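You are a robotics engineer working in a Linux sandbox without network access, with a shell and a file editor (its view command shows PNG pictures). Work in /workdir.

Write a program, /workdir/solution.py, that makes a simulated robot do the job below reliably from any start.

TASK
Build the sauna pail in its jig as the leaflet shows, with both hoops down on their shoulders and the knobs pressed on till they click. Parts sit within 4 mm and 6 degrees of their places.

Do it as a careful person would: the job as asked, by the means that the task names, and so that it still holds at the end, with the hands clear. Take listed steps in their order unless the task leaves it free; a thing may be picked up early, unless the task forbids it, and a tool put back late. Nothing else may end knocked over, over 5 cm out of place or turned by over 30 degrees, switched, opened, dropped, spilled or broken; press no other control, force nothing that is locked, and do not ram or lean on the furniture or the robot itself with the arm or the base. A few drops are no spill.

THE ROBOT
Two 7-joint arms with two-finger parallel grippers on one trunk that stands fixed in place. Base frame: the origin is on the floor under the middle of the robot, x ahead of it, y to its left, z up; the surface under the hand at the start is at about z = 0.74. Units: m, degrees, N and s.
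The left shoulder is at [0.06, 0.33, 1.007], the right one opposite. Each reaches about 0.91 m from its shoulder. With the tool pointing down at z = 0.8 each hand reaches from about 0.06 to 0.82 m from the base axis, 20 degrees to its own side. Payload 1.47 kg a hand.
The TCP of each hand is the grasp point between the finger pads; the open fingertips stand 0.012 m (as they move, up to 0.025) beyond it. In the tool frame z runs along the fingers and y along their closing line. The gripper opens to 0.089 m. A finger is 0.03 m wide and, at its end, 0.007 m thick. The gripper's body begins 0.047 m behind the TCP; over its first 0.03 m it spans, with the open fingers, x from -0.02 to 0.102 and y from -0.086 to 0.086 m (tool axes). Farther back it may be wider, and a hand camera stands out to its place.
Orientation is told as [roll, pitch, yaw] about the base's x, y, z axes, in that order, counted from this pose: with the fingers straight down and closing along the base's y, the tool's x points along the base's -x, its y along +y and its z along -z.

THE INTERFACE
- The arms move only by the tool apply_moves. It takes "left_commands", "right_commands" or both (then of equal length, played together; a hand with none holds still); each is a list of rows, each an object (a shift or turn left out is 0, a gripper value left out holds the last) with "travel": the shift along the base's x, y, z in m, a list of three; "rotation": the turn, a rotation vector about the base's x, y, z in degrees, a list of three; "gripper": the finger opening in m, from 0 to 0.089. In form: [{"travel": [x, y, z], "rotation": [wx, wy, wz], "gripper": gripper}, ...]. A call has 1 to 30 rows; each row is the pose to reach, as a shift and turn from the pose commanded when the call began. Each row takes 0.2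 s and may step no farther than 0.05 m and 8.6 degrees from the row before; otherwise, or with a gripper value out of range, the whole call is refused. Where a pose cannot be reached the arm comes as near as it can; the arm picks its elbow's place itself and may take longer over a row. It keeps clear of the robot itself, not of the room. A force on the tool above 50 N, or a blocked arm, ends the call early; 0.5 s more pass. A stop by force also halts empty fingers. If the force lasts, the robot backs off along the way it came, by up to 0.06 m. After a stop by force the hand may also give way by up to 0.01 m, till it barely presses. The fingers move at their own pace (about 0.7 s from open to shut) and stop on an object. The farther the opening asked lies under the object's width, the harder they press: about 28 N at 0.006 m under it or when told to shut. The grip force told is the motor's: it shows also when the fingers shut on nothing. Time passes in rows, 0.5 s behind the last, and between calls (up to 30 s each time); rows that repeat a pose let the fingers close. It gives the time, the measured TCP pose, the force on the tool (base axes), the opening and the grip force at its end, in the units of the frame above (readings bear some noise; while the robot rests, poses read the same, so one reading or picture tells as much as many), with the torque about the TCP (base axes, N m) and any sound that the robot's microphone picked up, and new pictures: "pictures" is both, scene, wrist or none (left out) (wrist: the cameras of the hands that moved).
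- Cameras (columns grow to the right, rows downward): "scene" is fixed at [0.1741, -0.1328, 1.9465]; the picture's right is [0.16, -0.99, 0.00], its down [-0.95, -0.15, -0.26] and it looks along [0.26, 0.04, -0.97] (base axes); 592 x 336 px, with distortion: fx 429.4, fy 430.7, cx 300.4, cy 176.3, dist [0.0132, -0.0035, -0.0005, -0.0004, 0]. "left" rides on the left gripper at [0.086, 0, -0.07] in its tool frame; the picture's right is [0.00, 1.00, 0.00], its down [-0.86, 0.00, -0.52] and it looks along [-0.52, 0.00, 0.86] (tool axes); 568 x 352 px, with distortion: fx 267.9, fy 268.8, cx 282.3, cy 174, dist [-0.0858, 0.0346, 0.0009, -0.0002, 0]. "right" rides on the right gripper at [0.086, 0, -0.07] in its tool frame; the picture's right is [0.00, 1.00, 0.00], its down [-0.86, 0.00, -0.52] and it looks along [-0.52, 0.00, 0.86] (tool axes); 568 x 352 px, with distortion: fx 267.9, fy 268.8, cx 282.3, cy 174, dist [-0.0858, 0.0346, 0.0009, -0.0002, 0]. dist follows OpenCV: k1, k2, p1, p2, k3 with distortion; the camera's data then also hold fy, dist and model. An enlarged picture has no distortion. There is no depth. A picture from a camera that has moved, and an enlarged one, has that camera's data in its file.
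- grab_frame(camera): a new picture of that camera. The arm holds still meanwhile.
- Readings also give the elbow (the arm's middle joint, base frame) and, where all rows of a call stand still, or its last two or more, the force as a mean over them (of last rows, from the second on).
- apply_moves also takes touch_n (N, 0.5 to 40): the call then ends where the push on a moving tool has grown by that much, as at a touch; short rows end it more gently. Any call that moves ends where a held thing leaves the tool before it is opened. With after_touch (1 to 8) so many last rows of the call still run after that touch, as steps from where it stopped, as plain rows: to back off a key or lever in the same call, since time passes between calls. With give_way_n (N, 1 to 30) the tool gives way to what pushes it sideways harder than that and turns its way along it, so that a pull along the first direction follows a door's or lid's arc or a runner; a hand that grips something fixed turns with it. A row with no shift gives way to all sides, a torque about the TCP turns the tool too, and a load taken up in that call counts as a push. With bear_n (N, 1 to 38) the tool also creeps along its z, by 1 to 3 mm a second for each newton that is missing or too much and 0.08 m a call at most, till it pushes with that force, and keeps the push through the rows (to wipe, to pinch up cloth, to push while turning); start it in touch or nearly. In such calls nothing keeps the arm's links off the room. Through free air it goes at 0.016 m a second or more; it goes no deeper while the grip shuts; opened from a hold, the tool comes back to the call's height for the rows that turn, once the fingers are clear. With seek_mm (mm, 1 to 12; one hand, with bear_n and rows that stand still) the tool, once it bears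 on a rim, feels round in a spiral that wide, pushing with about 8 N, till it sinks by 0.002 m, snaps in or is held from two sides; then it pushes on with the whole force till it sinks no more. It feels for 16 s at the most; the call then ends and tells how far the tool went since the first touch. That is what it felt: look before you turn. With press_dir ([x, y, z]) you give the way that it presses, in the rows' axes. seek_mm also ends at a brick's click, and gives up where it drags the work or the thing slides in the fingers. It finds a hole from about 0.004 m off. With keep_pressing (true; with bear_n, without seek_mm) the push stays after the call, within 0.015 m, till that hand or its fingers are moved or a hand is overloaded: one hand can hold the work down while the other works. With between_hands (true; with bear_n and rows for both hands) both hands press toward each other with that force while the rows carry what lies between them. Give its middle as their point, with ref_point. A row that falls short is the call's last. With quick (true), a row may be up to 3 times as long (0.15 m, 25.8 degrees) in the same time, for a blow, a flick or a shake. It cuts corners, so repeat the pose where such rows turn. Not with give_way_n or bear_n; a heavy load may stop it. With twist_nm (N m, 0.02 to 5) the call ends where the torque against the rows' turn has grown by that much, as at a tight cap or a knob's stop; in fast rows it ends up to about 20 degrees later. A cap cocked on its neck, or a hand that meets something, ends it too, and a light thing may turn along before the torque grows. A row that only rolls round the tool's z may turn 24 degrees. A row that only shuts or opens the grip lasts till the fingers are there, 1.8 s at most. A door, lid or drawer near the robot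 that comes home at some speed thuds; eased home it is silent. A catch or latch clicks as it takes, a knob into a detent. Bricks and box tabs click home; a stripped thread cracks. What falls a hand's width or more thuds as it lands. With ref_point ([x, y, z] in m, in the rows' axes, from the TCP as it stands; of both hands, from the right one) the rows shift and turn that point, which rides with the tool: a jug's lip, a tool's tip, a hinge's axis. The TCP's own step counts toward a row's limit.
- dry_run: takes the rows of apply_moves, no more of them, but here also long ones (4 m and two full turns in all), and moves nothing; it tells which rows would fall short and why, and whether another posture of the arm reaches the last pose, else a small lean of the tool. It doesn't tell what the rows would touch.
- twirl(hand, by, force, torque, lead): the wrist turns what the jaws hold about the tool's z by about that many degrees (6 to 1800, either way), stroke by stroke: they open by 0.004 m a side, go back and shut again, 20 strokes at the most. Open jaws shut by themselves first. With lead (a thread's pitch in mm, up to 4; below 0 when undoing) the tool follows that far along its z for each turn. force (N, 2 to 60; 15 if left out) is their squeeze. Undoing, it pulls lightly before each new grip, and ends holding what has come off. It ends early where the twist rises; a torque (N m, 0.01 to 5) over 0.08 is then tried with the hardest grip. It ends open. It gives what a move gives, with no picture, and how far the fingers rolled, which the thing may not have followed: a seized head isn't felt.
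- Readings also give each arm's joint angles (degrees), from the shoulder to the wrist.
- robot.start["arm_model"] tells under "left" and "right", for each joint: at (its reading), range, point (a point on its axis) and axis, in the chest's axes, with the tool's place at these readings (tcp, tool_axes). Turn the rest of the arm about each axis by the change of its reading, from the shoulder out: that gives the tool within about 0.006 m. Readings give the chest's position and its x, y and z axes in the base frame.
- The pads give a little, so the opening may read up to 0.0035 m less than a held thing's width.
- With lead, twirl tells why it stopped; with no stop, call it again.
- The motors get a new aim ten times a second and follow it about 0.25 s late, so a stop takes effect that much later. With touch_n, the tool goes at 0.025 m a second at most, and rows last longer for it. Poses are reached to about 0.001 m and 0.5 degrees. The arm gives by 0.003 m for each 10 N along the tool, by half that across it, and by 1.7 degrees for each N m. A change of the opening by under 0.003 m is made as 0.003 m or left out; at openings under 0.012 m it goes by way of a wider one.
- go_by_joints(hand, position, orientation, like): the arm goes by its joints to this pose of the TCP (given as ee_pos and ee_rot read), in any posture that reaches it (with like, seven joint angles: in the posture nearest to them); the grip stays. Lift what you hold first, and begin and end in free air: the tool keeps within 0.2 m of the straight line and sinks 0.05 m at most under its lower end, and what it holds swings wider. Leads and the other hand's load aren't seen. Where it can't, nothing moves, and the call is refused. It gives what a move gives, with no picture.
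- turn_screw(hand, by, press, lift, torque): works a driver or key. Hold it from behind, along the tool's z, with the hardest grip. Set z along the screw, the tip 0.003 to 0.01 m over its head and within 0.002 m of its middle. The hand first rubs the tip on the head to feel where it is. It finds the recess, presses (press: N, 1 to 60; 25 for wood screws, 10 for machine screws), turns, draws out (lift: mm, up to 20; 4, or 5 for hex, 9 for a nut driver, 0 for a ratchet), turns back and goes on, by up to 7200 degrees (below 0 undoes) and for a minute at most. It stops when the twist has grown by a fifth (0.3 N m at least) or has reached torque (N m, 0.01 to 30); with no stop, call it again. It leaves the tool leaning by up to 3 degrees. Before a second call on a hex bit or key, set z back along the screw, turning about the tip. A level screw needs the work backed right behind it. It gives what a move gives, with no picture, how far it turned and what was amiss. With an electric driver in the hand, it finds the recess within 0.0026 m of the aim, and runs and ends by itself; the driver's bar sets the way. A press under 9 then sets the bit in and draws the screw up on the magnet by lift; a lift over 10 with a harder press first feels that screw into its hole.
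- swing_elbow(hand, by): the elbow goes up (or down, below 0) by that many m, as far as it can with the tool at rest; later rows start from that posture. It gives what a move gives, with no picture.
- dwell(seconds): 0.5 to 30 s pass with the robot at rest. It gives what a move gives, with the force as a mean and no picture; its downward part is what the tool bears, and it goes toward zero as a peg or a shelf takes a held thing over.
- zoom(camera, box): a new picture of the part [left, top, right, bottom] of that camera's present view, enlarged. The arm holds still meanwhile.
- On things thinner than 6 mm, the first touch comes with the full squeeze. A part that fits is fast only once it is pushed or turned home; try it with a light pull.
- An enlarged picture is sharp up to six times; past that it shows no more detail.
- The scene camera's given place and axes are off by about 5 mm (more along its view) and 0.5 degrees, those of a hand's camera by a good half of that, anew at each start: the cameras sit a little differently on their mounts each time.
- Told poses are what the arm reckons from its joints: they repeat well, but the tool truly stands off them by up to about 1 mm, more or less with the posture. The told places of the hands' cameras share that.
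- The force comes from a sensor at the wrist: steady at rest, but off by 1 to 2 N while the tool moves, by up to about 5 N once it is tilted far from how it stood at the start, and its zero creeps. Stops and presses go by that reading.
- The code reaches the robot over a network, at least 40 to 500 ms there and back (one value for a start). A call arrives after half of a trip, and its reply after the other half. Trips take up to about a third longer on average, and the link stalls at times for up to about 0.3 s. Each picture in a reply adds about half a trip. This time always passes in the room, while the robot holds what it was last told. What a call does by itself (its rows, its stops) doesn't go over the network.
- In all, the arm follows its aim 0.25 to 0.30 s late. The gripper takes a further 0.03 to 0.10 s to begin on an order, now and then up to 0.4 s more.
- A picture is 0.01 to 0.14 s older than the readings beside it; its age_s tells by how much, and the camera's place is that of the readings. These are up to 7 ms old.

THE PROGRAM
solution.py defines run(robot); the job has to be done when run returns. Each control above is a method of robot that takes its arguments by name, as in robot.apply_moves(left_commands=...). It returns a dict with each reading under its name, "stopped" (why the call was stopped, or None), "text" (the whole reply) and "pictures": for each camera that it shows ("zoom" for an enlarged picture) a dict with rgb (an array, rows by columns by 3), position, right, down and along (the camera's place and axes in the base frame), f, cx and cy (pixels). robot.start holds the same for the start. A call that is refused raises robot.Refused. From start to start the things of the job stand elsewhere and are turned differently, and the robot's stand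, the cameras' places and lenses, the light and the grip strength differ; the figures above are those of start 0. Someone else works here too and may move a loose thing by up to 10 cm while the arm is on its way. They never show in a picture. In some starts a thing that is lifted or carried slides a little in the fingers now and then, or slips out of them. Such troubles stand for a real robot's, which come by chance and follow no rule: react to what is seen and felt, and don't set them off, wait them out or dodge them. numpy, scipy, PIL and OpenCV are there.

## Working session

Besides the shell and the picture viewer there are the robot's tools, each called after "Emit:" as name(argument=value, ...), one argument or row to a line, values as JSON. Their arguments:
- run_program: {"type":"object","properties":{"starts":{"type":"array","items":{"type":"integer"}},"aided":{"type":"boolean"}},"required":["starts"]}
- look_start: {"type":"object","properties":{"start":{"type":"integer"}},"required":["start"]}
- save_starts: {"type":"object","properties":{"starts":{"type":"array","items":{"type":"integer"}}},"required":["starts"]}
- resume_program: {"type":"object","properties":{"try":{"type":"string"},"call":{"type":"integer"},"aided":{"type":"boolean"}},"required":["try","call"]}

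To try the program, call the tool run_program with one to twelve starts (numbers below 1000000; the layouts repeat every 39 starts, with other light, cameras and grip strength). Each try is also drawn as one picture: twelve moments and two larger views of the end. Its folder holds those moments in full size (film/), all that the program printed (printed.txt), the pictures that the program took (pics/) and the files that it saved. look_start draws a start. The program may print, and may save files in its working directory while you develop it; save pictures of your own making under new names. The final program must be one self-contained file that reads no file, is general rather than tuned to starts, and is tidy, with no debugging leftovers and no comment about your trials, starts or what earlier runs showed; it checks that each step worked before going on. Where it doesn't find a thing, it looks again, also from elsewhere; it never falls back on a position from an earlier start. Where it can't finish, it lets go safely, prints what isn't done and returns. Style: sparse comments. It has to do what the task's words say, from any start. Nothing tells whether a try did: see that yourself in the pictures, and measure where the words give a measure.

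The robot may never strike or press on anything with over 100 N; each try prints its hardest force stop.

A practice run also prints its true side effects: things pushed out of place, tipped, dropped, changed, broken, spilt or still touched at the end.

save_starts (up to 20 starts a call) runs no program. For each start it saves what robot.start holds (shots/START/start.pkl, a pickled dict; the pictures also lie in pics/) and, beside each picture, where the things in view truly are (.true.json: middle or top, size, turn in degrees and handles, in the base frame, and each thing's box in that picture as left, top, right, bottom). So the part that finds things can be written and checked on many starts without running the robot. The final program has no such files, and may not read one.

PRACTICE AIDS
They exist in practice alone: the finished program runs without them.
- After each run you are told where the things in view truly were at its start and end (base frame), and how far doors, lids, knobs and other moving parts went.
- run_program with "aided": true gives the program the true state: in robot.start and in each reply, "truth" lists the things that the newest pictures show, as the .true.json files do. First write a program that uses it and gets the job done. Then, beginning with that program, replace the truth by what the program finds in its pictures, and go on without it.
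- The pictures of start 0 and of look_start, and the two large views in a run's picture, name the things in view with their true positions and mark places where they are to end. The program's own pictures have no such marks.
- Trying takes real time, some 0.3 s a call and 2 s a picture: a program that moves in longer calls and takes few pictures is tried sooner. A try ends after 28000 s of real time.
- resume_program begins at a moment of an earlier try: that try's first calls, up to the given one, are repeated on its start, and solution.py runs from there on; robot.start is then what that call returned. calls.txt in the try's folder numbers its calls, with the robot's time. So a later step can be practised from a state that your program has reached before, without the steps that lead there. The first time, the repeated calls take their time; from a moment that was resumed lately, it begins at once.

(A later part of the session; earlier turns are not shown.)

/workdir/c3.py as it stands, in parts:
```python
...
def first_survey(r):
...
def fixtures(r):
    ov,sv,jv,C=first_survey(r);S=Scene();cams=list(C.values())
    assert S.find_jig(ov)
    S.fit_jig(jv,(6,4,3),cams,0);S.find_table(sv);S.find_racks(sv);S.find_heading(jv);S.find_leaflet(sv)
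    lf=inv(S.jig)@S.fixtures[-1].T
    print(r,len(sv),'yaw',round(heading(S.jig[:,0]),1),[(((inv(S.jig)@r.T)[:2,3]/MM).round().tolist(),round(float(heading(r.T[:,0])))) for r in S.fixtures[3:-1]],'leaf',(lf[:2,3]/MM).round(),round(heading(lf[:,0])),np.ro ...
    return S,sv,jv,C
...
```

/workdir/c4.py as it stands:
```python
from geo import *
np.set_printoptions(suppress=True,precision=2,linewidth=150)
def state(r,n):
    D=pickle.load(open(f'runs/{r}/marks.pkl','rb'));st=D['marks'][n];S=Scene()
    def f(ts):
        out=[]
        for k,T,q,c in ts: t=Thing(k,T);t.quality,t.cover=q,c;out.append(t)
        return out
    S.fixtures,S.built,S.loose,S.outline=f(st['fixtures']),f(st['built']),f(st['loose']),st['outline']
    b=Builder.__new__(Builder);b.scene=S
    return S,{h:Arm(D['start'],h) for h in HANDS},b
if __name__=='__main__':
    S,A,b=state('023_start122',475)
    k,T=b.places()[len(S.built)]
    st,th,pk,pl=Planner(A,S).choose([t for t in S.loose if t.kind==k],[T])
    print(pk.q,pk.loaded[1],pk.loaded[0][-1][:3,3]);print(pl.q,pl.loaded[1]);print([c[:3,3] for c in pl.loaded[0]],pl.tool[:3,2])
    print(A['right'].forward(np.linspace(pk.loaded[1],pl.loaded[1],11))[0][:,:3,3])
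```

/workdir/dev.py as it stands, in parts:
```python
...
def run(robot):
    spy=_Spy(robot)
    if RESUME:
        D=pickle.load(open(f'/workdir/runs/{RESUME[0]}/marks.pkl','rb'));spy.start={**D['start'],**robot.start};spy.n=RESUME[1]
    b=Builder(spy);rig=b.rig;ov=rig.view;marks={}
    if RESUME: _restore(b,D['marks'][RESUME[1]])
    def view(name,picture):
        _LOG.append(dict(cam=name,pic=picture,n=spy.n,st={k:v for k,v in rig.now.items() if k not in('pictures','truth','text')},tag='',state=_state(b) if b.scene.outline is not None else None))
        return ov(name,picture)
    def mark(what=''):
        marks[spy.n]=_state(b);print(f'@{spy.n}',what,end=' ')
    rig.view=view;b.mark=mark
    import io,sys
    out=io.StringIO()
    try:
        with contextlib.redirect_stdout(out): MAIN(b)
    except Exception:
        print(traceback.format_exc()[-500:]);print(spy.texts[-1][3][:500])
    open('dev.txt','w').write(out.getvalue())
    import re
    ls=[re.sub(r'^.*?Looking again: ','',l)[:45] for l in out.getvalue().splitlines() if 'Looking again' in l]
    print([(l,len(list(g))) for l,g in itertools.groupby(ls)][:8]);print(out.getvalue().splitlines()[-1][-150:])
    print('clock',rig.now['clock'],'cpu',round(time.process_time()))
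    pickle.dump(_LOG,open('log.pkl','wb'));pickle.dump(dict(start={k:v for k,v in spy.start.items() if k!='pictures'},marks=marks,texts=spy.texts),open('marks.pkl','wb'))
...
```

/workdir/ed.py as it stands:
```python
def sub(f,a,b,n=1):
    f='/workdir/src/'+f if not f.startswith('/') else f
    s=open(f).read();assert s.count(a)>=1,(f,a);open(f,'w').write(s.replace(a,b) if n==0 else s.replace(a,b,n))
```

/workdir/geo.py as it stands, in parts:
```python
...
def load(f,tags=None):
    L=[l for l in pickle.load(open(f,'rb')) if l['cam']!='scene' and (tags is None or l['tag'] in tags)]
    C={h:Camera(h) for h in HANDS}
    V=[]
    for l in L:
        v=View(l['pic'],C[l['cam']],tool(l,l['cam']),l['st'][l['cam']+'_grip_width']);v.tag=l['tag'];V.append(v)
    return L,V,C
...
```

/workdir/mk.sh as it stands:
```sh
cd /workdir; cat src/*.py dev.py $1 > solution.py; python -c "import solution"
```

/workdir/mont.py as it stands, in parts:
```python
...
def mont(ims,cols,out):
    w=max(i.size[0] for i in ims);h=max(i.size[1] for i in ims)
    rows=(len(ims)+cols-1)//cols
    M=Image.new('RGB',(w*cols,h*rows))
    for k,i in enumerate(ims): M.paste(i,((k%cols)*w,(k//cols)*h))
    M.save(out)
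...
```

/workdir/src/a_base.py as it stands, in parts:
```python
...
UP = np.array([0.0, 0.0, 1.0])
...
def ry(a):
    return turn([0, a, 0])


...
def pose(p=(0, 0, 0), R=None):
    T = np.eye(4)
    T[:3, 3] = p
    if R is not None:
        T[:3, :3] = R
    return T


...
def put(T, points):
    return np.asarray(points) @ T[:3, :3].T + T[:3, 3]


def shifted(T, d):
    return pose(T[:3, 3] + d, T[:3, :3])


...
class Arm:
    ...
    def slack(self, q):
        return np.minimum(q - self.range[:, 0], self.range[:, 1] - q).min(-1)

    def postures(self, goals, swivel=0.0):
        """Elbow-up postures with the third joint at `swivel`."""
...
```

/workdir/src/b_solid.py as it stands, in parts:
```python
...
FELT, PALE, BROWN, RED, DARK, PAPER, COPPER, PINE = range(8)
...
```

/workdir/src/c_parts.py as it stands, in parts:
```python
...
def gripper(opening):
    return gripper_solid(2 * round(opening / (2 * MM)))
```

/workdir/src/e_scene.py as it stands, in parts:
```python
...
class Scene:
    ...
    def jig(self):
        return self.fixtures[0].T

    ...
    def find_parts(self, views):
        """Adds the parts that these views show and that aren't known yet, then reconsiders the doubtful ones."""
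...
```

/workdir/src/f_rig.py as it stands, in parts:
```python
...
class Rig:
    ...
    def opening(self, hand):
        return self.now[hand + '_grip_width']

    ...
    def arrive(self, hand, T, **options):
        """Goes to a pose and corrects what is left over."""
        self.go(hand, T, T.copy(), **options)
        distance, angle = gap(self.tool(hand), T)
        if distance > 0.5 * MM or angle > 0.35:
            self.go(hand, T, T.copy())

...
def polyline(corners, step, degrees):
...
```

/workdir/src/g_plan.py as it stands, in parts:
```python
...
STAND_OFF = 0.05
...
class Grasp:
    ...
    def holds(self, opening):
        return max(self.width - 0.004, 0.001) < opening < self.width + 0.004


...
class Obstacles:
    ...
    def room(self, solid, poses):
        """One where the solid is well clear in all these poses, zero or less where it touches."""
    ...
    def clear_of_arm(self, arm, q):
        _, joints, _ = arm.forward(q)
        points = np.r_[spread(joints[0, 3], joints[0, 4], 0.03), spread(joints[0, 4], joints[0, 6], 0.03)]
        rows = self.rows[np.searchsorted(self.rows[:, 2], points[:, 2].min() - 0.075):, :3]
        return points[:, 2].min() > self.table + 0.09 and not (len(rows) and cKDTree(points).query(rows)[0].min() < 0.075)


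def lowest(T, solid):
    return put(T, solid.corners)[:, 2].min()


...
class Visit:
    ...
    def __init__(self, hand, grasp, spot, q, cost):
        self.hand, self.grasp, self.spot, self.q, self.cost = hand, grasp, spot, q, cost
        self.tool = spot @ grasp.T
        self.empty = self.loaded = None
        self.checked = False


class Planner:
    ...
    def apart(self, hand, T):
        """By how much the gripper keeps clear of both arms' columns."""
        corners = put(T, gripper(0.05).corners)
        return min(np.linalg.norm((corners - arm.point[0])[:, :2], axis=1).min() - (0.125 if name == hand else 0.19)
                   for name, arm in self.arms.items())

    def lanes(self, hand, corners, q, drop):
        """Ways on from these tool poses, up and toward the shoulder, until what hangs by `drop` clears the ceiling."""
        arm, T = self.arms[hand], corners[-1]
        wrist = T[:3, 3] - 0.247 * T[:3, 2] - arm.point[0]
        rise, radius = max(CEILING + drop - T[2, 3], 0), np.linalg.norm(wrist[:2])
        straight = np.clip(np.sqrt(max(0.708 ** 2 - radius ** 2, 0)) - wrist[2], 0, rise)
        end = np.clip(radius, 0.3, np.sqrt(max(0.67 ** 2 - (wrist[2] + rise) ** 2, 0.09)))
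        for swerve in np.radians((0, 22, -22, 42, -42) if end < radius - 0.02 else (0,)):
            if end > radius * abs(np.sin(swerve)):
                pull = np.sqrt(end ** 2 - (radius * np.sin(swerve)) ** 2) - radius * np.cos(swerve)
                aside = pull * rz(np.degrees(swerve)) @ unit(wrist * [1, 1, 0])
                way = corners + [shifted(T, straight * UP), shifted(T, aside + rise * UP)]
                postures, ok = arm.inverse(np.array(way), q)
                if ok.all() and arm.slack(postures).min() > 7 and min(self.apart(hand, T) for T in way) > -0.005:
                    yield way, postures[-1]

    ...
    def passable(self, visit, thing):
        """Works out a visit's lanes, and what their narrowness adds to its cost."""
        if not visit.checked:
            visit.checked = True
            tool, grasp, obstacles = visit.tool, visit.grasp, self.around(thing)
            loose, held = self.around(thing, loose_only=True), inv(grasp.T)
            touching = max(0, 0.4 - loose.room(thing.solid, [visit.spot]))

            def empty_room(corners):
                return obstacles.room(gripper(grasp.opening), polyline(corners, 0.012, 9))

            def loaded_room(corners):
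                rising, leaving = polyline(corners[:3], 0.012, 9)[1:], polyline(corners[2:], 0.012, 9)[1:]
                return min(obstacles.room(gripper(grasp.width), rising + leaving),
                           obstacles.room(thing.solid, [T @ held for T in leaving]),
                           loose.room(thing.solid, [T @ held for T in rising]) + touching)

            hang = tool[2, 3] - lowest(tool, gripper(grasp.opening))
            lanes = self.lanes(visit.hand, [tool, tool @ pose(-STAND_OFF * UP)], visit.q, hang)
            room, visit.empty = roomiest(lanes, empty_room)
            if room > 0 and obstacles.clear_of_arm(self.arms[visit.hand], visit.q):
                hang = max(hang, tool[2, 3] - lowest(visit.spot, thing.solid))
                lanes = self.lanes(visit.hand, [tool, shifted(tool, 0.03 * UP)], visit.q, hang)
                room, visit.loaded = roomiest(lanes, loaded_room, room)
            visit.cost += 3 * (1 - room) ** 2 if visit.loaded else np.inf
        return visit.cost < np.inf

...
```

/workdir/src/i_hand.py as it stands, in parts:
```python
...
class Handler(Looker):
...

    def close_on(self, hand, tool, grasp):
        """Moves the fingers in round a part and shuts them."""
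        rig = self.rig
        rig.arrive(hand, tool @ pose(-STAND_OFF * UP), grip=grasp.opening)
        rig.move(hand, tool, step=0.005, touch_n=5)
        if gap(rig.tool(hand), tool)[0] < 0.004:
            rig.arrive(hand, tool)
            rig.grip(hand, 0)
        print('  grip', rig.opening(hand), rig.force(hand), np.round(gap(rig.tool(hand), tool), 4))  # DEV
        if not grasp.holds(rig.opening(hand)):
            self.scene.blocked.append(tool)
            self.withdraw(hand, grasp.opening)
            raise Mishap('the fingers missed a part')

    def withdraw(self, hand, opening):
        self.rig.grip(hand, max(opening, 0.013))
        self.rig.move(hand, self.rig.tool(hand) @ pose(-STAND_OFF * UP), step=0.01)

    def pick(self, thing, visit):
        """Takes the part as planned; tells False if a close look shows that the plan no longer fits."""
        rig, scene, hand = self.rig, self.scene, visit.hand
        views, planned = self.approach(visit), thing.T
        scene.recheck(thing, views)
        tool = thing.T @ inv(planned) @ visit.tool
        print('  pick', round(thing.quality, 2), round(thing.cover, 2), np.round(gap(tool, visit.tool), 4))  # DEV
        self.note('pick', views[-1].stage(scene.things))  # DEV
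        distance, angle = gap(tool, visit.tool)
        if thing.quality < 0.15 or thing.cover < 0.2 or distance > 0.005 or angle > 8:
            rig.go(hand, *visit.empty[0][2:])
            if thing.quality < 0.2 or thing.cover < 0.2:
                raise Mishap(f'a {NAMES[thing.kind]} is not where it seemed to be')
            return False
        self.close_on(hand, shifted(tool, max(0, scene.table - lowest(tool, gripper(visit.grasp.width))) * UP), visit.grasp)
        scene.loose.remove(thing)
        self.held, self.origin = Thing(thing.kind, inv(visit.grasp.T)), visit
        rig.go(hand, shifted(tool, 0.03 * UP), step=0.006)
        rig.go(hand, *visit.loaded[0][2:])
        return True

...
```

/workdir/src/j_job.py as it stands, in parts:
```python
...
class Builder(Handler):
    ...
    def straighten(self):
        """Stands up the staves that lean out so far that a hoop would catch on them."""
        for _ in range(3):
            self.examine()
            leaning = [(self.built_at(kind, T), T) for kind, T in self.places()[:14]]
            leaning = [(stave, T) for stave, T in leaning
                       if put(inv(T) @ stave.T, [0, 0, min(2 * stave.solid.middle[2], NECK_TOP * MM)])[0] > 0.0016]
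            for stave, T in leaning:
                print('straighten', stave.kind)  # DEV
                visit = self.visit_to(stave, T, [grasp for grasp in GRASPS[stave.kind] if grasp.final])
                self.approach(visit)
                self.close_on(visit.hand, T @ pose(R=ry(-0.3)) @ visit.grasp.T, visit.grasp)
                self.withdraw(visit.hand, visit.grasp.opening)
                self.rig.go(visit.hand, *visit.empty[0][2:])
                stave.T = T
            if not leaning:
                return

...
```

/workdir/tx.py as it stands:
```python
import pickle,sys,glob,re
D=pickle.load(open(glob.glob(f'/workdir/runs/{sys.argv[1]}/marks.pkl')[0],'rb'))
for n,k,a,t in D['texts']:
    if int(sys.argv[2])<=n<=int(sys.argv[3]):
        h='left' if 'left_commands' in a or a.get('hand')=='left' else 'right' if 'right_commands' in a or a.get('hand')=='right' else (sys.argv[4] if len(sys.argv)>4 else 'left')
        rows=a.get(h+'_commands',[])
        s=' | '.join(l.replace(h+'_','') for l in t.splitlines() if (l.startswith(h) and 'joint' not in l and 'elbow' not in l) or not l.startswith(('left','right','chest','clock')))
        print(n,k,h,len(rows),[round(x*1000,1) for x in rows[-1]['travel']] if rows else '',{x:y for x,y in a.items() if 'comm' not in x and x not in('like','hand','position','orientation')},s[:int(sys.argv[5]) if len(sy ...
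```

```bash
cd /workdir && python tx.py 023_start130 294 300 right 330 | cut -c1-330; python - <<'E'
from ed import sub
sub('g_plan.py','''                if ok.all() and arm.slack(postures).min() > 7 and min(self.apart(hand, T) for T in way) > -0.005:
''','''                smooth = np.abs(postures - q)[:, 4].max() < 60 and (postures[:, 5] * np.sign(q[5])).min() > 8
                if ok.all() and smooth and arm.slack(postures).min() > 7 and min(self.apart(hand, T) for T in way) > -0.005:
''')
sub('g_plan.py','''        self.tool = spot @ grasp.T
''','''        self.tool, self.opening = spot @ grasp.T, grasp.opening
''')
sub('g_plan.py','''            if room > 0 and obstacles.clear_of_arm(self.arms[visit.hand], visit.q):
''','''            for opening in grasp.opening + np.array([0.008, 0.016]) if room > 0 else ():
                way = polyline(visit.empty[0][:2], 0.012, 9)
                if obstacles.room(gripper(opening), way) >= 1 and lowest(tool, gripper(opening)) > self.scene.table:
                    visit.opening = opening
            if room > 0 and obstacles.clear_of_arm(self.arms[visit.hand], visit.q):
''')
sub('i_hand.py','''    def close_on(self, hand, tool, grasp):
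        """Moves the fingers in round a part and shuts them."""
        rig = self.rig
        rig.arrive(hand, tool @ pose(-STAND_OFF * UP), grip=grasp.opening)''','''    def close_on(self, visit, tool):
        """Moves the fingers in round a part and shuts them."""
        rig, hand = self.rig, visit.hand
        rig.arrive(hand, tool @ pose(-STAND_OFF * UP), grip=visit.opening)''')
sub('i_hand.py','''        if not grasp.holds(rig.opening(hand)):
            self.scene.blocked.append(tool)
            self.withdraw(hand, grasp.opening)''','''        if not visit.grasp.holds(rig.opening(hand)):
            self.scene.blocked.append(tool)
            self.withdraw(hand, visit.opening)''')
sub('i_hand.py','''self.close_on(hand, shifted(tool, max(0, scene.table - lowest(tool, gripper(visit.grasp.width))) * UP), visit.grasp)''','''self.close_on(visit, shifted(tool, max(0, scene.table - lowest(tool, gripper(visit.grasp.width))) * UP))''')
sub('j_job.py','''self.close_on(visit.hand, T @ pose(R=ry(-0.3)) @ visit.grasp.T, visit.grasp)''','''self.close_on(visit, T @ pose(R=ry(-0.3)) @ visit.grasp.T)''')
E
sed -i "s/print('clock',rig.now\['clock'\],'cpu',round(time.process_time()))/import resource;print('clock',rig.now['clock'],'cpu',round(time.process_time()),'MB',resource.getrusage(0).ru_maxrss\/\/1024)/" dev.py
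cat > c5.py <<'E'
from c3 import *
import resource
m=lambda:resource.getrusage(0).ru_maxrss//1024
print(m());ov,sv,jv,C=first_survey('022_start82');print(m())
S,sv,jv,C=fixtures('022_start82');print(m());S.find_parts(sv);print(m())
E
python c5.py; cat t8.py
```

```text
294 apply_moves right 5 [-0.1, -0.3, 29.8] {} ee_pos: [0.4366, -0.0592, 0.8965] | ee_rot: [1.8, -20.0, 70.7] | ft_force: [-0.1, 0.1, -0.7] | wrist_torque: [0.02, -0.04, -0.02] | grip_width: 0.0112 | finger_force: 27.6
295 apply_moves right 10 [0.2, 0.3, 229.2] {} ee_pos: [0.4369, -0.0591, 1.1252] | ee_rot: [1.6, -19.7, 69.6] | ft_force: [0.1, 0.3, -0.5] | mean force: [-0.21, 0.03, -0.06] | wrist_torque: [-0.02, -0.01, -0.01] | grip_width: 0.0112 | finger_force: 27.8
296 go_by_joints right 0  {} ee_pos: [0.5485, -0.2728, 1.1258] | ee_rot: [1.7, -19.8, -154.8] | ft_force: [0.0, 0.0, -0.3] | wrist_torque: [0.02, 0.0, 0.0] | grip_width: 0.0112 | finger_force: 28.0
297 apply_moves right 9 [69.6, 131.9, -129.7] {} ee_pos: [0.6162, -0.1406, 0.995] | ee_rot: [1.6, -20.2, -154.8] | ft_force: [0.3, 0.1, -0.4] | mean force: [0.19, 0.19, -0.06] | wrist_torque: [0.02, 0.03, -0.01] | grip_width: 0.0112 | finger_force: 27.5
298 apply_moves right 1 [0.0, 0.0, 1.1] {} ee_pos: [0.6164, -0.1406, 0.9962] | ee_rot: [1.7, -20.1, -154.8] | ft_force: [0.5, 0.0, -0.4] | wrist_torque: [0.04, 0.06, -0.03] | grip_width: 0.0112 | finger_force: 27.9
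299 dwell right 0  {'seconds': 0.5} ee_pos: [0.6164, -0.1406, 0.9961] | ee_rot: [1.7, -20.1, -154.8] | ft_force: [0.4, 0.0, -0.5] | mean force: [0.43, -0.03, -0.5] | wrist_torque: [0.03, 0.06, -0.02] | grip_width: 0.0112 | finger_force: 28.0
300 zoom right 0  {'camera': 'right', 'box': [39, 0, 509, 291]} 1.14 times; it has an f, cx and cy of its own
90
249
022_start82 16 yaw -0.6 [([-14.0, -174.0], 0), ([45.0, 143.0], -9)] leaf [263.  20.] -3 [-0.21 -0.69  0.36  0.69]
425
501
exec(open('geo.py').read())
def scene_of(s):
    fx,lo,out,off=pickle.load(open(f'/tmp/scene{s}.pkl','rb'));S=Scene();S.outline=out
    S.fixtures=[Thing(k,T) for k,T in fx];S.loose=[Thing(k,T) for k,T in lo]
    for t in S.loose: t.quality=0.4
    return S
st=pickle.load(open('shots/3/start.pkl','rb'));arms={h:Arm(st,h) for h in HANDS}
def slot(S,k): return S.jig@pose(R=rz(90+k*PITCH))@pose([APOTHEM*MM,0,GROOVE_FLOOR*MM])
def sim(s):
    S=scene_of(s);print('start',s,S.jig[:2,3].round(2))
    steps=[('tall',0),('tall',7)]+[('short',k) for k in (13,8,12,9,11,10,1,6,2,5,3,4)]
    steps=[(k,slot(S,i)) for k,i in steps]+[(k,S.jig@pose([0,0,0.129])) for k in HOOPS]+[('bar',S.jig@pose([0,0,0.185],rz(90)))]+[('knob',S.jig@pose([0,y,0.199])) for y in (0.0694,-0.0694)]
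    out=[]
    for kind,goal in steps:
        for n in range(9):
            t0=time.time();P=Planner(arms,S)
            block=[t for t in S.loose if np.linalg.norm((t.skin()-S.jig[:3,3])[:,:2],axis=1).min()<0.092]
            r=P.choose(block,[]) if block else P.choose([t for t in S.loose if t.kind==kind],[goal])
            if not r: out.append(f'{kind} FAIL {time.time()-t0:.0f}s');break
            stops,t,a,b=r
            out.append(f'{kind[0]}{"B" if block else ""}{stops}{a.hand[0]}/t{tilt(t.T):.0f}/g{180-tilt(a.tool):.0f}/{a.cost:.0f},{b.cost:.0f}/{time.time()-t0:.0f}s')
            t.T=b.spot
            if stops==0:
                S.loose.remove(t);S.built.append(t)
                if kind in HOOPS: t.T=S.jig@pose([0,0,(10+SHOULDER[kind])*MM])
                break
    print(' '.join(out))
if __name__=='__main__':
    for s in sys.argv[1:]: sim(int(s))
```

```bash
cd /workdir && python - <<'E'
import pickle
D=pickle.load(open('/workdir/runs/023_start130/marks.pkl','rb'))
for n,k,a,t in D['texts']:
    if 298<=n<=303: print(n,k,[r['travel'] for r in a.get('right_commands',[])][-1:],[l for l in t.splitlines() if 'right_joint' in l or 'right_ee' in l or 'short' in l or 'stopped' in l])
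E
cat t7.py; ls /tmp/scene*.pkl
```

```text
298 apply_moves [[0.0, 0.0, 0.0010618563697136763]] ['right_ee_pos: [0.6164, -0.1406, 0.9962]', 'right_ee_rot: [1.7, -20.1, -154.8]', 'right_joint angles: [20.1, 59.2, 1.6, 19.8, -5.1, 120.9, -6.2]']
299 dwell [] ['right_ee_pos: [0.6164, -0.1406, 0.9961]', 'right_ee_rot: [1.7, -20.1, -154.8]', 'right_joint angles: [20.1, 59.2, 1.6, 19.8, -5.1, 120.9, -6.2]']
300 zoom [] []
301 apply_moves [[0.006894087872952648, -0.0074801674605096125, -0.00027205845218181146]] ['right_ee_pos: [0.6164, -0.1406, 0.9962]', 'right_ee_rot: [1.7, -20.1, -154.8]', 'right_joint angles: [20.1, 59.2, 1.6, 19.8, -5.1, 120.9, -6.2]', 'right hand out of reach, approached as far as the arm can: row 1 (row 1: the arm is stretched; short by 0.011 m and 0.0 degrees)']
302 apply_moves [[0.0, 0.0, 0.1292748583072063]] ['right_ee_pos: [0.6153, -0.1413, 0.9992]', 'right_ee_rot: [1.6, -20.1, -154.8]', 'right_joint angles: [20.1, 58.3, 1.5, 20.8, -5.1, 120.8, -6.2]', 'right hand out of reach, approached as far as the arm can: row 1 (row 1: the arm is stretched; short by 0.023 m and 0.0 degrees)']
303 go_by_joints [] ['right_ee_pos: [0.5153, -0.1523, 1.147]', 'right_ee_rot: [5.0, -13.8, -173.7]', 'right_joint angles: [21.3, 21.9, 1.0, 56.3, -1.6, 116.4, 14.8]']
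exec(open('t5.py').read().split("if __name__")[0])
out={}
for s in map(int,sys.argv[2:]):
    S,V,C=detect(glob.glob(f'runs/009_start{s}/log.pkl')[0],s)
    sv=S.stage([v for v in V if v.tag=='survey'])
    pickle.dump((S.fixtures and [(t.kind,t.T) for t in S.fixtures],[(t.kind,t.T) for t in S.loose],S.outline,{h:c.offset for h,c in C.items()}),open(f'/tmp/scene{s}.pkl','wb'))
    for v in sv:
        f=tints(cv2.GaussianBlur(v.rgb.astype(np.float32),(0,0),0.6))-v.camera.felt
        for i,t in enumerate(v.staged):
            if t.kind=='knob' and abs(t.T[2,3]-S.table)>0.004: continue
            m=cv2.erode(np.uint8((v.label==i)&~v.blind),np.ones((3,3)))>0
            k=t.kind+('_lying' if t.kind in STAVES and tilt(t.T)>20 else '')
            x=f[m];out.setdefault(k,[]).append(x[np.random.permutation(len(x))[:60]])
        x,y=v.rays((0,0),v.size);ray=np.stack(np.broadcast_arrays(x,y,1.0),-1)@v.T[:3,:3].T
        g=v.T[:3,3]+ray*((S.table-v.T[2,3])/np.minimum(ray[...,2:],-1e-3))
        m=cv2.erode(np.uint8((v.label<0)&~v.blind&(S.inset(g)>0.03)&(g[...,0]<S.jig[0,3]+0.2)),np.ones((7,7)))>0
        x=f[m];out.setdefault('felt',[]).append(x[np.random.permutation(len(x))[:400]])
pickle.dump({k:np.concatenate(v) for k,v in out.items()},open(f'/tmp/feat{sys.argv[1]}.pkl','wb'))
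/tmp/scene1.pkl
/tmp/scene12.pkl
/tmp/scene13.pkl
/tmp/scene16.pkl
/tmp/scene25.pkl
/tmp/scene27.pkl
/tmp/scene32.pkl
/tmp/scene33.pkl
/tmp/scene4.pkl
/tmp/scene5.pkl
```

```bash
cd /workdir && sed -i 's/0.708 \*\* 2/0.695 ** 2/' src/g_plan.py && sh mk.sh && rm -rf runs/01[0-9]_* runs/020_* runs/00[2-8]_*; for d in runs/02[123]*; do rm -rf $d/pics; done; du -sh runs
```

```text
2.6G	runs
```

Emit:
run_program(
  starts=[156,167,173,179,180,182,186],
)

```text
start 156: the program ran to its end; ended at 1757 s after 893 calls; force stops 0; side effects: none; picture: runs/024_start156/film.png
truly, at the start (base frame, m): tall brown stave middle [0.476, -0.493, 0.839], turned 58.0 degrees; short pale stave middle [0.68, -0.079, 0.802], turned -25.0 degrees; short pale stave middle [0.357, -0.452, 0.802], turned 122.0 degrees; short pale stave middle [0.462, -0.21, 0.802], turned -79.0 degrees; short pale stave middle [0.417, -0.315, 0.802], turned -9.0 degrees; short pale stave middle [0.342, -0.19, 0.802], turned -174.0 degrees; short pale stave middle [0.35, -0.336, 0.802], turned 171.0 degrees; tall brown stave middle [0.378, 0.203, 0.839], turned -157.0 degrees; short pale stave middle [0.696, 0.096, 0.802], turned -33.0 degrees; short pale stave middle [0.447, 0.032, 0.802], turned -160.0 degrees; short pale stave middle [0.384, 0.007, 0.802], turned -48.0 degrees; short pale stave middle [0.507, 0.2, 0.757], turned -125.0 degrees; short pale stave middle [0.413, -0.161, 0.802], turned -41.0 degrees; short pale stave middle [0.597, 0.032, 0.802], turned 43.0 degrees; wide copper hoop middle [0.589, 0.319, 0.748], turned 30.0 degrees; narrow copper hoop middle [0.713, -0.446, 0.748], turned -4.0 degrees
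truly, at the end (base frame, m): tall brown stave middle [0.53, -0.004, 0.849], turned 90.0 degrees; short pale stave middle [0.457, -0.063, 0.812], turned 167.0 degrees; short pale stave middle [0.59, -0.127, 0.812], turned -38.0 degrees; short pale stave middle [0.471, -0.032, 0.812], turned 141.0 degrees; short pale stave middle [0.497, -0.012, 0.812], turned 115.0 degrees; short pale stave middle [0.589, -0.033, 0.812], turned 39.0 degrees; short pale stave middle [0.604, -0.096, 0.812], turned -12.0 degrees; tall brown stave middle [0.531, -0.156, 0.849], turned -89.0 degrees; short pale stave middle [0.472, -0.129, 0.812], turned -141.0 degrees; short pale stave middle [0.603, -0.063, 0.812], turned 13.0 degrees; short pale stave middle [0.564, -0.148, 0.812], turned -63.0 degrees; short pale stave middle [0.457, -0.098, 0.812], turned -167.0 degrees; short pale stave middle [0.563, -0.011, 0.813], turned 65.0 degrees; short pale stave middle [0.499, -0.149, 0.812], turned -115.0 degrees; wide copper hoop middle [0.53, -0.08, 0.788], turned -173.0 degrees; narrow copper hoop middle [0.53, -0.08, 0.854], turned 89.0 degrees
[('the fingers missed a part.', 1)]
The pail is built.
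clock 1756.4 cpu 89 MB 526

start 167: the program ran to its end; ended at 1536 s after 844 calls; force stops 0; side effects: none; picture: runs/024_start167/film.png
truly, at the start (base frame, m): tall brown stave middle [0.449, -0.269, 0.839], turned -137.0 degrees; short pale stave middle [0.711, -0.113, 0.802], turned 116.0 degrees; short pale stave middle [0.353, -0.36, 0.802], turned 134.0 degrees; short pale stave middle [0.641, -0.104, 0.802], turned -17.0 degrees; short pale stave middle [0.414, 0.054, 0.802], turned -128.0 degrees; short pale stave middle [0.36, -0.046, 0.802], turned -134.0 degrees; short pale stave middle [0.565, -0.163, 0.802], turned 70.0 degrees; tall brown stave middle [0.35, 0.071, 0.839], turned -129.0 degrees; short pale stave middle [0.57, 0.14, 0.777], turned -92.0 degrees; short pale stave middle [0.458, 0.187, 0.802], turned -79.0 degrees; short pale stave middle [0.656, 0.073, 0.802], turned -96.0 degrees; short pale stave middle [0.708, 0.031, 0.802], turned -64.0 degrees; short pale stave middle [0.565, 0.315, 0.802], turned -159.0 degrees; short pale stave middle [0.42, -0.146, 0.802], turned 83.0 degrees; wide copper hoop middle [0.72, 0.316, 0.748], turned -14.0 degrees; narrow copper hoop middle [0.679, -0.388, 0.748], turned -74.0 degrees
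truly, at the end (base frame, m): tall brown stave middle [0.531, 0.045, 0.849], turned 90.0 degrees; short pale stave middle [0.604, -0.047, 0.812], turned -14.0 degrees; short pale stave middle [0.563, 0.038, 0.812], turned 65.0 degrees; short pale stave middle [0.563, -0.099, 0.812], turned -64.0 degrees; short pale stave middle [0.604, -0.014, 0.812], turned 12.0 degrees; short pale stave middle [0.589, 0.018, 0.812], turned 39.0 degrees; short pale stave middle [0.472, 0.017, 0.812], turned 141.0 degrees; tall brown stave middle [0.531, -0.106, 0.849], turned -90.0 degrees; short pale stave middle [0.457, -0.046, 0.812], turned -167.0 degrees; short pale stave middle [0.498, 0.038, 0.812], turned 115.0 degrees; short pale stave middle [0.589, -0.077, 0.812], turned -39.0 degrees; short pale stave middle [0.471, -0.077, 0.812], turned -142.0 degrees; short pale stave middle [0.457, -0.013, 0.812], turned 167.0 degrees; short pale stave middle [0.498, -0.098, 0.812], turned -115.0 degrees; wide copper hoop middle [0.531, -0.03, 0.788], turned -168.0 degrees; narrow copper hoop middle [0.531, -0.03, 0.854], turned 19.0 degrees
[('something has turned up.', 1)]
The pail is built.
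clock 1536.4 cpu 88 MB 525

start 173: the program ran to its end; ended at 2267 s after 1211 calls; force stops 0; side effects: none; picture: runs/024_start173/film.png
truly, at the start (base frame, m): tall brown stave middle [0.599, -0.272, 0.839], turned 18.0 degrees; short pale stave middle [0.76, 0.116, 0.802], turned 31.0 degrees; short pale stave middle [0.474, 0.016, 0.802], turned 4.0 degrees; short pale stave middle [0.631, 0.078, 0.802], turned 21.0 degrees; short pale stave middle [0.479, -0.088, 0.802], turned -159.0 degrees; short pale stave middle [0.649, -0.133, 0.802], turned 151.0 degrees; short pale stave middle [0.699, -0.053, 0.802], turned -98.0 degrees; tall brown stave middle [0.748, 0.202, 0.839], turned -18.0 degrees; short pale stave middle [0.503, 0.348, 0.802], turned -25.0 degrees; short pale stave middle [0.429, 0.29, 0.802], turned -101.0 degrees; short pale stave middle [0.397, 0.083, 0.802], turned 177.0 degrees; short pale stave middle [0.411, 0.023, 0.802], turned -142.0 degrees; short pale stave middle [0.682, 0.064, 0.802], turned -25.0 degrees; short pale stave middle [0.52, 0.243, 0.746], turned 126.0 degrees; wide copper hoop middle [0.635, 0.326, 0.748], turned -90.0 degrees; narrow copper hoop middle [0.617, -0.481, 0.748], turned -172.0 degrees
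truly, at the end (base frame, m): tall brown stave middle [0.581, -0.106, 0.849], turned -89.0 degrees; short pale stave middle [0.521, -0.078, 0.812], turned -141.0 degrees; short pale stave middle [0.612, 0.038, 0.812], turned 65.0 degrees; short pale stave middle [0.506, -0.013, 0.812], turned 167.0 degrees; short pale stave middle [0.654, -0.013, 0.812], turned 13.0 degrees; short pale stave middle [0.547, 0.037, 0.812], turned 116.0 degrees; short pale stave middle [0.64, -0.077, 0.812], turned -38.0 degrees; tall brown stave middle [0.58, 0.044, 0.849], turned 91.0 degrees; short pale stave middle [0.638, 0.017, 0.812], turned 39.0 degrees; short pale stave middle [0.521, 0.017, 0.812], turned 141.0 degrees; short pale stave middle [0.654, -0.047, 0.812], turned -12.0 degrees; short pale stave middle [0.614, -0.098, 0.812], turned -64.0 degrees; short pale stave middle [0.548, -0.099, 0.812], turned -115.0 degrees; short pale stave middle [0.506, -0.047, 0.812], turned -167.0 degrees; wide copper hoop middle [0.58, -0.031, 0.788], turned 92.0 degrees; narrow copper hoop middle [0.579, -0.03, 0.854], turned -155.0 degrees
[('stopped in row 9 (right hand): the held thing', 1), ('something has turned up.', 1), ('a stave would not go in.', 1)]
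The pail is built.
clock 2266.7 cpu 172 MB 524

start 179: the program ran to its end; ended at 1340 s after 739 calls; force stops 0; side effects: none; picture: runs/024_start179/film.png
truly, at the start (base frame, m): tall brown stave middle [0.533, -0.441, 0.839], turned 119.0 degrees; short pale stave middle [0.647, -0.449, 0.802], turned 164.0 degrees; short pale stave middle [0.433, -0.431, 0.802], turned 106.0 degrees; short pale stave middle [0.293, -0.384, 0.802], turned -14.0 degrees; short pale stave middle [0.453, -0.304, 0.749], turned 178.0 degrees; short pale stave middle [0.663, -0.237, 0.802], turned 131.0 degrees; short pale stave middle [0.318, -0.456, 0.802], turned 15.0 degrees; tall brown stave middle [0.628, -0.152, 0.839], turned -6.0 degrees; short pale stave middle [0.302, -0.151, 0.802], turned 148.0 degrees; short pale stave middle [0.639, 0.109, 0.802], turned -163.0 degrees; short pale stave middle [0.286, 0.154, 0.802], turned 176.0 degrees; short pale stave middle [0.359, -0.293, 0.802], turned -158.0 degrees; short pale stave middle [0.487, -0.067, 0.802], turned -114.0 degrees; short pale stave middle [0.281, -0.227, 0.802], turned 36.0 degrees; wide copper hoop middle [0.517, 0.142, 0.748], turned -90.0 degrees; narrow copper hoop middle [0.563, -0.632, 0.748], turned 53.0 degrees
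truly, at the end (base frame, m): tall brown stave middle [0.479, -0.105, 0.85], turned 90.0 degrees; short pale stave middle [0.514, -0.248, 0.813], turned -64.0 degrees; short pale stave middle [0.539, -0.227, 0.813], turned -38.0 degrees; short pale stave middle [0.42, -0.226, 0.813], turned -142.0 degrees; short pale stave middle [0.453, -0.304, 0.749], turned 178.0 degrees; short pale stave middle [0.539, -0.133, 0.812], turned 39.0 degrees; short pale stave middle [0.554, -0.196, 0.813], turned -13.0 degrees; tall brown stave middle [0.482, -0.256, 0.849], turned -90.0 degrees; short pale stave middle [0.554, -0.162, 0.813], turned 13.0 degrees; short pale stave middle [0.446, -0.112, 0.813], turned 116.0 degrees; short pale stave middle [0.42, -0.133, 0.813], turned 142.0 degrees; short pale stave middle [0.513, -0.112, 0.813], turned 64.0 degrees; short pale stave middle [0.407, -0.165, 0.812], turned 168.0 degrees; short pale stave middle [0.449, -0.249, 0.813], turned -115.0 degrees; wide copper hoop middle [0.517, 0.142, 0.748], turned -90.0 degrees; narrow copper hoop middle [0.563, -0.632, 0.748], turned 53.0 degrees
[('no way was found to bring a short stave to th', 6)]
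Not in place: short stave, wide hoop, narrow hoop, handle bar, knob, knob.
clock 1340.2 cpu 135 MB 527

start 180: the program ran to its end; ended at 1594 s after 811 calls; force stops 0; side effects: none; picture: runs/024_start180/film.png
truly, at the start (base frame, m): tall brown stave middle [0.575, -0.378, 0.839], turned 11.0 degrees; short pale stave middle [0.635, -0.389, 0.802], turned 26.0 degrees; short pale stave middle [0.62, 0.038, 0.802], turned -111.0 degrees; short pale stave middle [0.293, -0.096, 0.802], turned 85.0 degrees; short pale stave middle [0.654, -0.24, 0.802], turned 122.0 degrees; short pale stave middle [0.309, -0.03, 0.802], turned -167.0 degrees; short pale stave middle [0.487, -0.394, 0.802], turned -83.0 degrees; tall brown stave middle [0.375, 0.044, 0.839], turned 97.0 degrees; short pale stave middle [0.544, 0.204, 0.757], turned 14.0 degrees; short pale stave middle [0.361, -0.141, 0.802], turned 39.0 degrees; short pale stave middle [0.625, -0.079, 0.802], turned 115.0 degrees; short pale stave middle [0.611, -0.152, 0.802], turned 78.0 degrees; short pale stave middle [0.373, -0.202, 0.802], turned -88.0 degrees; short pale stave middle [0.497, 0.148, 0.802], turned -119.0 degrees; wide copper hoop middle [0.643, 0.322, 0.748], turned 19.0 degrees; narrow copper hoop middle [0.39, -0.558, 0.748], turned -19.0 degrees
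truly, at the end (base frame, m): tall brown stave middle [0.479, -0.004, 0.85], turned 90.0 degrees; short pale stave middle [0.449, -0.148, 0.813], turned -115.0 degrees; short pale stave middle [0.54, -0.126, 0.813], turned -38.0 degrees; short pale stave middle [0.421, -0.032, 0.813], turned 141.0 degrees; short pale stave middle [0.555, -0.203, 0.749], turned 2.0 degrees; short pale stave middle [0.554, -0.062, 0.813], turned 14.0 degrees; short pale stave middle [0.422, -0.128, 0.813], turned -141.0 degrees; tall brown stave middle [0.482, -0.155, 0.85], turned -89.0 degrees; short pale stave middle [0.406, -0.065, 0.813], turned 167.0 degrees; short pale stave middle [0.514, -0.147, 0.813], turned -64.0 degrees; short pale stave middle [0.539, -0.031, 0.813], turned 39.0 degrees; short pale stave middle [0.512, -0.011, 0.813], turned 65.0 degrees; short pale stave middle [0.554, -0.096, 0.813], turned -12.0 degrees; short pale stave middle [0.447, -0.011, 0.813], turned 116.0 degrees; wide copper hoop middle [0.643, 0.322, 0.748], turned 19.0 degrees; narrow copper hoop middle [0.39, -0.558, 0.748], turned -19.0 degrees
[('stopped (right hand): the held thing left the', 1), ('no way was found to bring a short stave to th', 6)]
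Not in place: short stave, wide hoop, narrow hoop, handle bar, knob, knob.
clock 1593.7 cpu 152 MB 544

start 182: the program ran to its end; ended at 1565 s after 843 calls; force stops 0; side effects: none; picture: runs/024_start182/film.png
truly, at the start (base frame, m): tall brown stave middle [0.746, -0.246, 0.839], turned -157.0 degrees; short pale stave middle [0.442, -0.258, 0.802], turned 133.0 degrees; short pale stave middle [0.396, -0.137, 0.802], turned -26.0 degrees; short pale stave middle [0.567, -0.011, 0.802], turned 77.0 degrees; short pale stave middle [0.639, -0.013, 0.802], turned -109.0 degrees; short pale stave middle [0.706, -0.222, 0.757], turned -171.0 degrees; short pale stave middle [0.642, -0.363, 0.749], turned 159.0 degrees; tall brown stave middle [0.655, 0.093, 0.839], turned -90.0 degrees; short pale stave middle [0.387, 0.082, 0.802], turned 57.0 degrees; short pale stave middle [0.72, -0.058, 0.802], turned -88.0 degrees; short pale stave middle [0.581, 0.088, 0.802], turned -70.0 degrees; short pale stave middle [0.773, -0.131, 0.802], turned -176.0 degrees; short pale stave middle [0.492, 0.141, 0.802], turned -14.0 degrees; short pale stave middle [0.417, -0.191, 0.802], turned 72.0 degrees; wide copper hoop middle [0.729, 0.278, 0.748], turned 142.0 degrees; narrow copper hoop middle [0.623, -0.548, 0.748], turned -166.0 degrees
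truly, at the end (base frame, m): tall brown stave middle [0.585, -0.206, 0.849], turned -86.0 degrees; short pale stave middle [0.654, -0.111, 0.813], turned 14.0 degrees; short pale stave middle [0.617, -0.197, 0.813], turned -61.0 degrees; short pale stave middle [0.548, -0.061, 0.813], turned 115.0 degrees; short pale stave middle [0.642, -0.175, 0.813], turned -36.0 degrees; short pale stave middle [0.706, -0.222, 0.757], turned -171.0 degrees; short pale stave middle [0.506, -0.115, 0.813], turned 167.0 degrees; tall brown stave middle [0.581, -0.054, 0.85], turned 90.0 degrees; short pale stave middle [0.655, -0.145, 0.813], turned -11.0 degrees; short pale stave middle [0.522, -0.081, 0.813], turned 141.0 degrees; short pale stave middle [0.613, -0.061, 0.813], turned 64.0 degrees; short pale stave middle [0.52, -0.176, 0.813], turned -143.0 degrees; short pale stave middle [0.639, -0.082, 0.813], turned 38.0 degrees; short pale stave middle [0.552, -0.201, 0.812], turned -112.0 degrees; wide copper hoop middle [0.729, 0.278, 0.748], turned 142.0 degrees; narrow copper hoop middle [0.623, -0.548, 0.748], turned -166.0 degrees
[('no way was found to bring a short stave to th', 6)]
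Not in place: tall stave, short stave, short stave, wide hoop, narrow hoop, handle bar, knob, knob.
clock 1565.2 cpu 158 MB 540

start 186: the program ran to its end; ended at 1944 s after 928 calls; force stops 0; side effects: none; picture: runs/024_start186/film.png
truly, at the start (base frame, m): tall brown stave middle [0.48, -0.246, 0.839], turned -39.0 degrees; short pale stave middle [0.559, 0.106, 0.802], turned -118.0 degrees; short pale stave middle [0.589, -0.23, 0.802], turned -56.0 degrees; short pale stave middle [0.247, -0.215, 0.802], turned -58.0 degrees; short pale stave middle [0.249, 0.046, 0.802], turned -77.0 degrees; short pale stave middle [0.265, -0.376, 0.802], turned 100.0 degrees; short pale stave middle [0.403, -0.214, 0.802], turned -133.0 degrees; tall brown stave middle [0.592, -0.039, 0.839], turned -149.0 degrees; short pale stave middle [0.323, -0.04, 0.802], turned 161.0 degrees; short pale stave middle [0.603, 0.187, 0.802], turned -153.0 degrees; short pale stave middle [0.295, -0.101, 0.749], turned 8.0 degrees; short pale stave middle [0.355, 0.246, 0.802], turned 119.0 degrees; short pale stave middle [0.323, 0.109, 0.802], turned -105.0 degrees; short pale stave middle [0.242, 0.278, 0.802], turned -21.0 degrees; wide copper hoop middle [0.536, 0.373, 0.748], turned 24.0 degrees; narrow copper hoop middle [0.401, -0.448, 0.748], turned 86.0 degrees
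truly, at the end (base frame, m): tall brown stave middle [0.431, 0.096, 0.849], turned 90.0 degrees; short pale stave middle [0.489, 0.068, 0.813], turned 39.0 degrees; short pale stave middle [0.463, -0.049, 0.812], turned -64.0 degrees; short pale stave middle [0.372, -0.027, 0.813], turned -141.0 degrees; short pale stave middle [0.463, 0.089, 0.813], turned 64.0 degrees; short pale stave middle [0.372, 0.068, 0.813], turned 141.0 degrees; short pale stave middle [0.398, -0.049, 0.813], turned -116.0 degrees; tall brown stave middle [0.431, -0.056, 0.849], turned -90.0 degrees; short pale stave middle [0.489, -0.028, 0.813], turned -39.0 degrees; short pale stave middle [0.504, 0.001, 0.813], turned -13.0 degrees; short pale stave middle [0.295, -0.101, 0.749], turned 8.0 degrees; short pale stave middle [0.504, 0.037, 0.813], turned 13.0 degrees; short pale stave middle [0.398, 0.089, 0.813], turned 116.0 degrees; short pale stave middle [0.357, 0.036, 0.813], turned 167.0 degrees; wide copper hoop middle [0.536, 0.373, 0.748], turned 24.0 degrees; narrow copper hoop middle [0.401, -0.448, 0.748], turned 86.0 degrees
[('a stave would not go in.', 1), ('it found no way there; nothing moved.', 1), ('no way was found to bring a short stave to th', 2), ('it found no way there; nothing moved.', 1), ('no way was found to bring a short stave to th', 2)]
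Not in place: short stave, wide hoop, narrow hoop, handle bar, knob, knob.
clock 1944.0 cpu 188 MB 554
```

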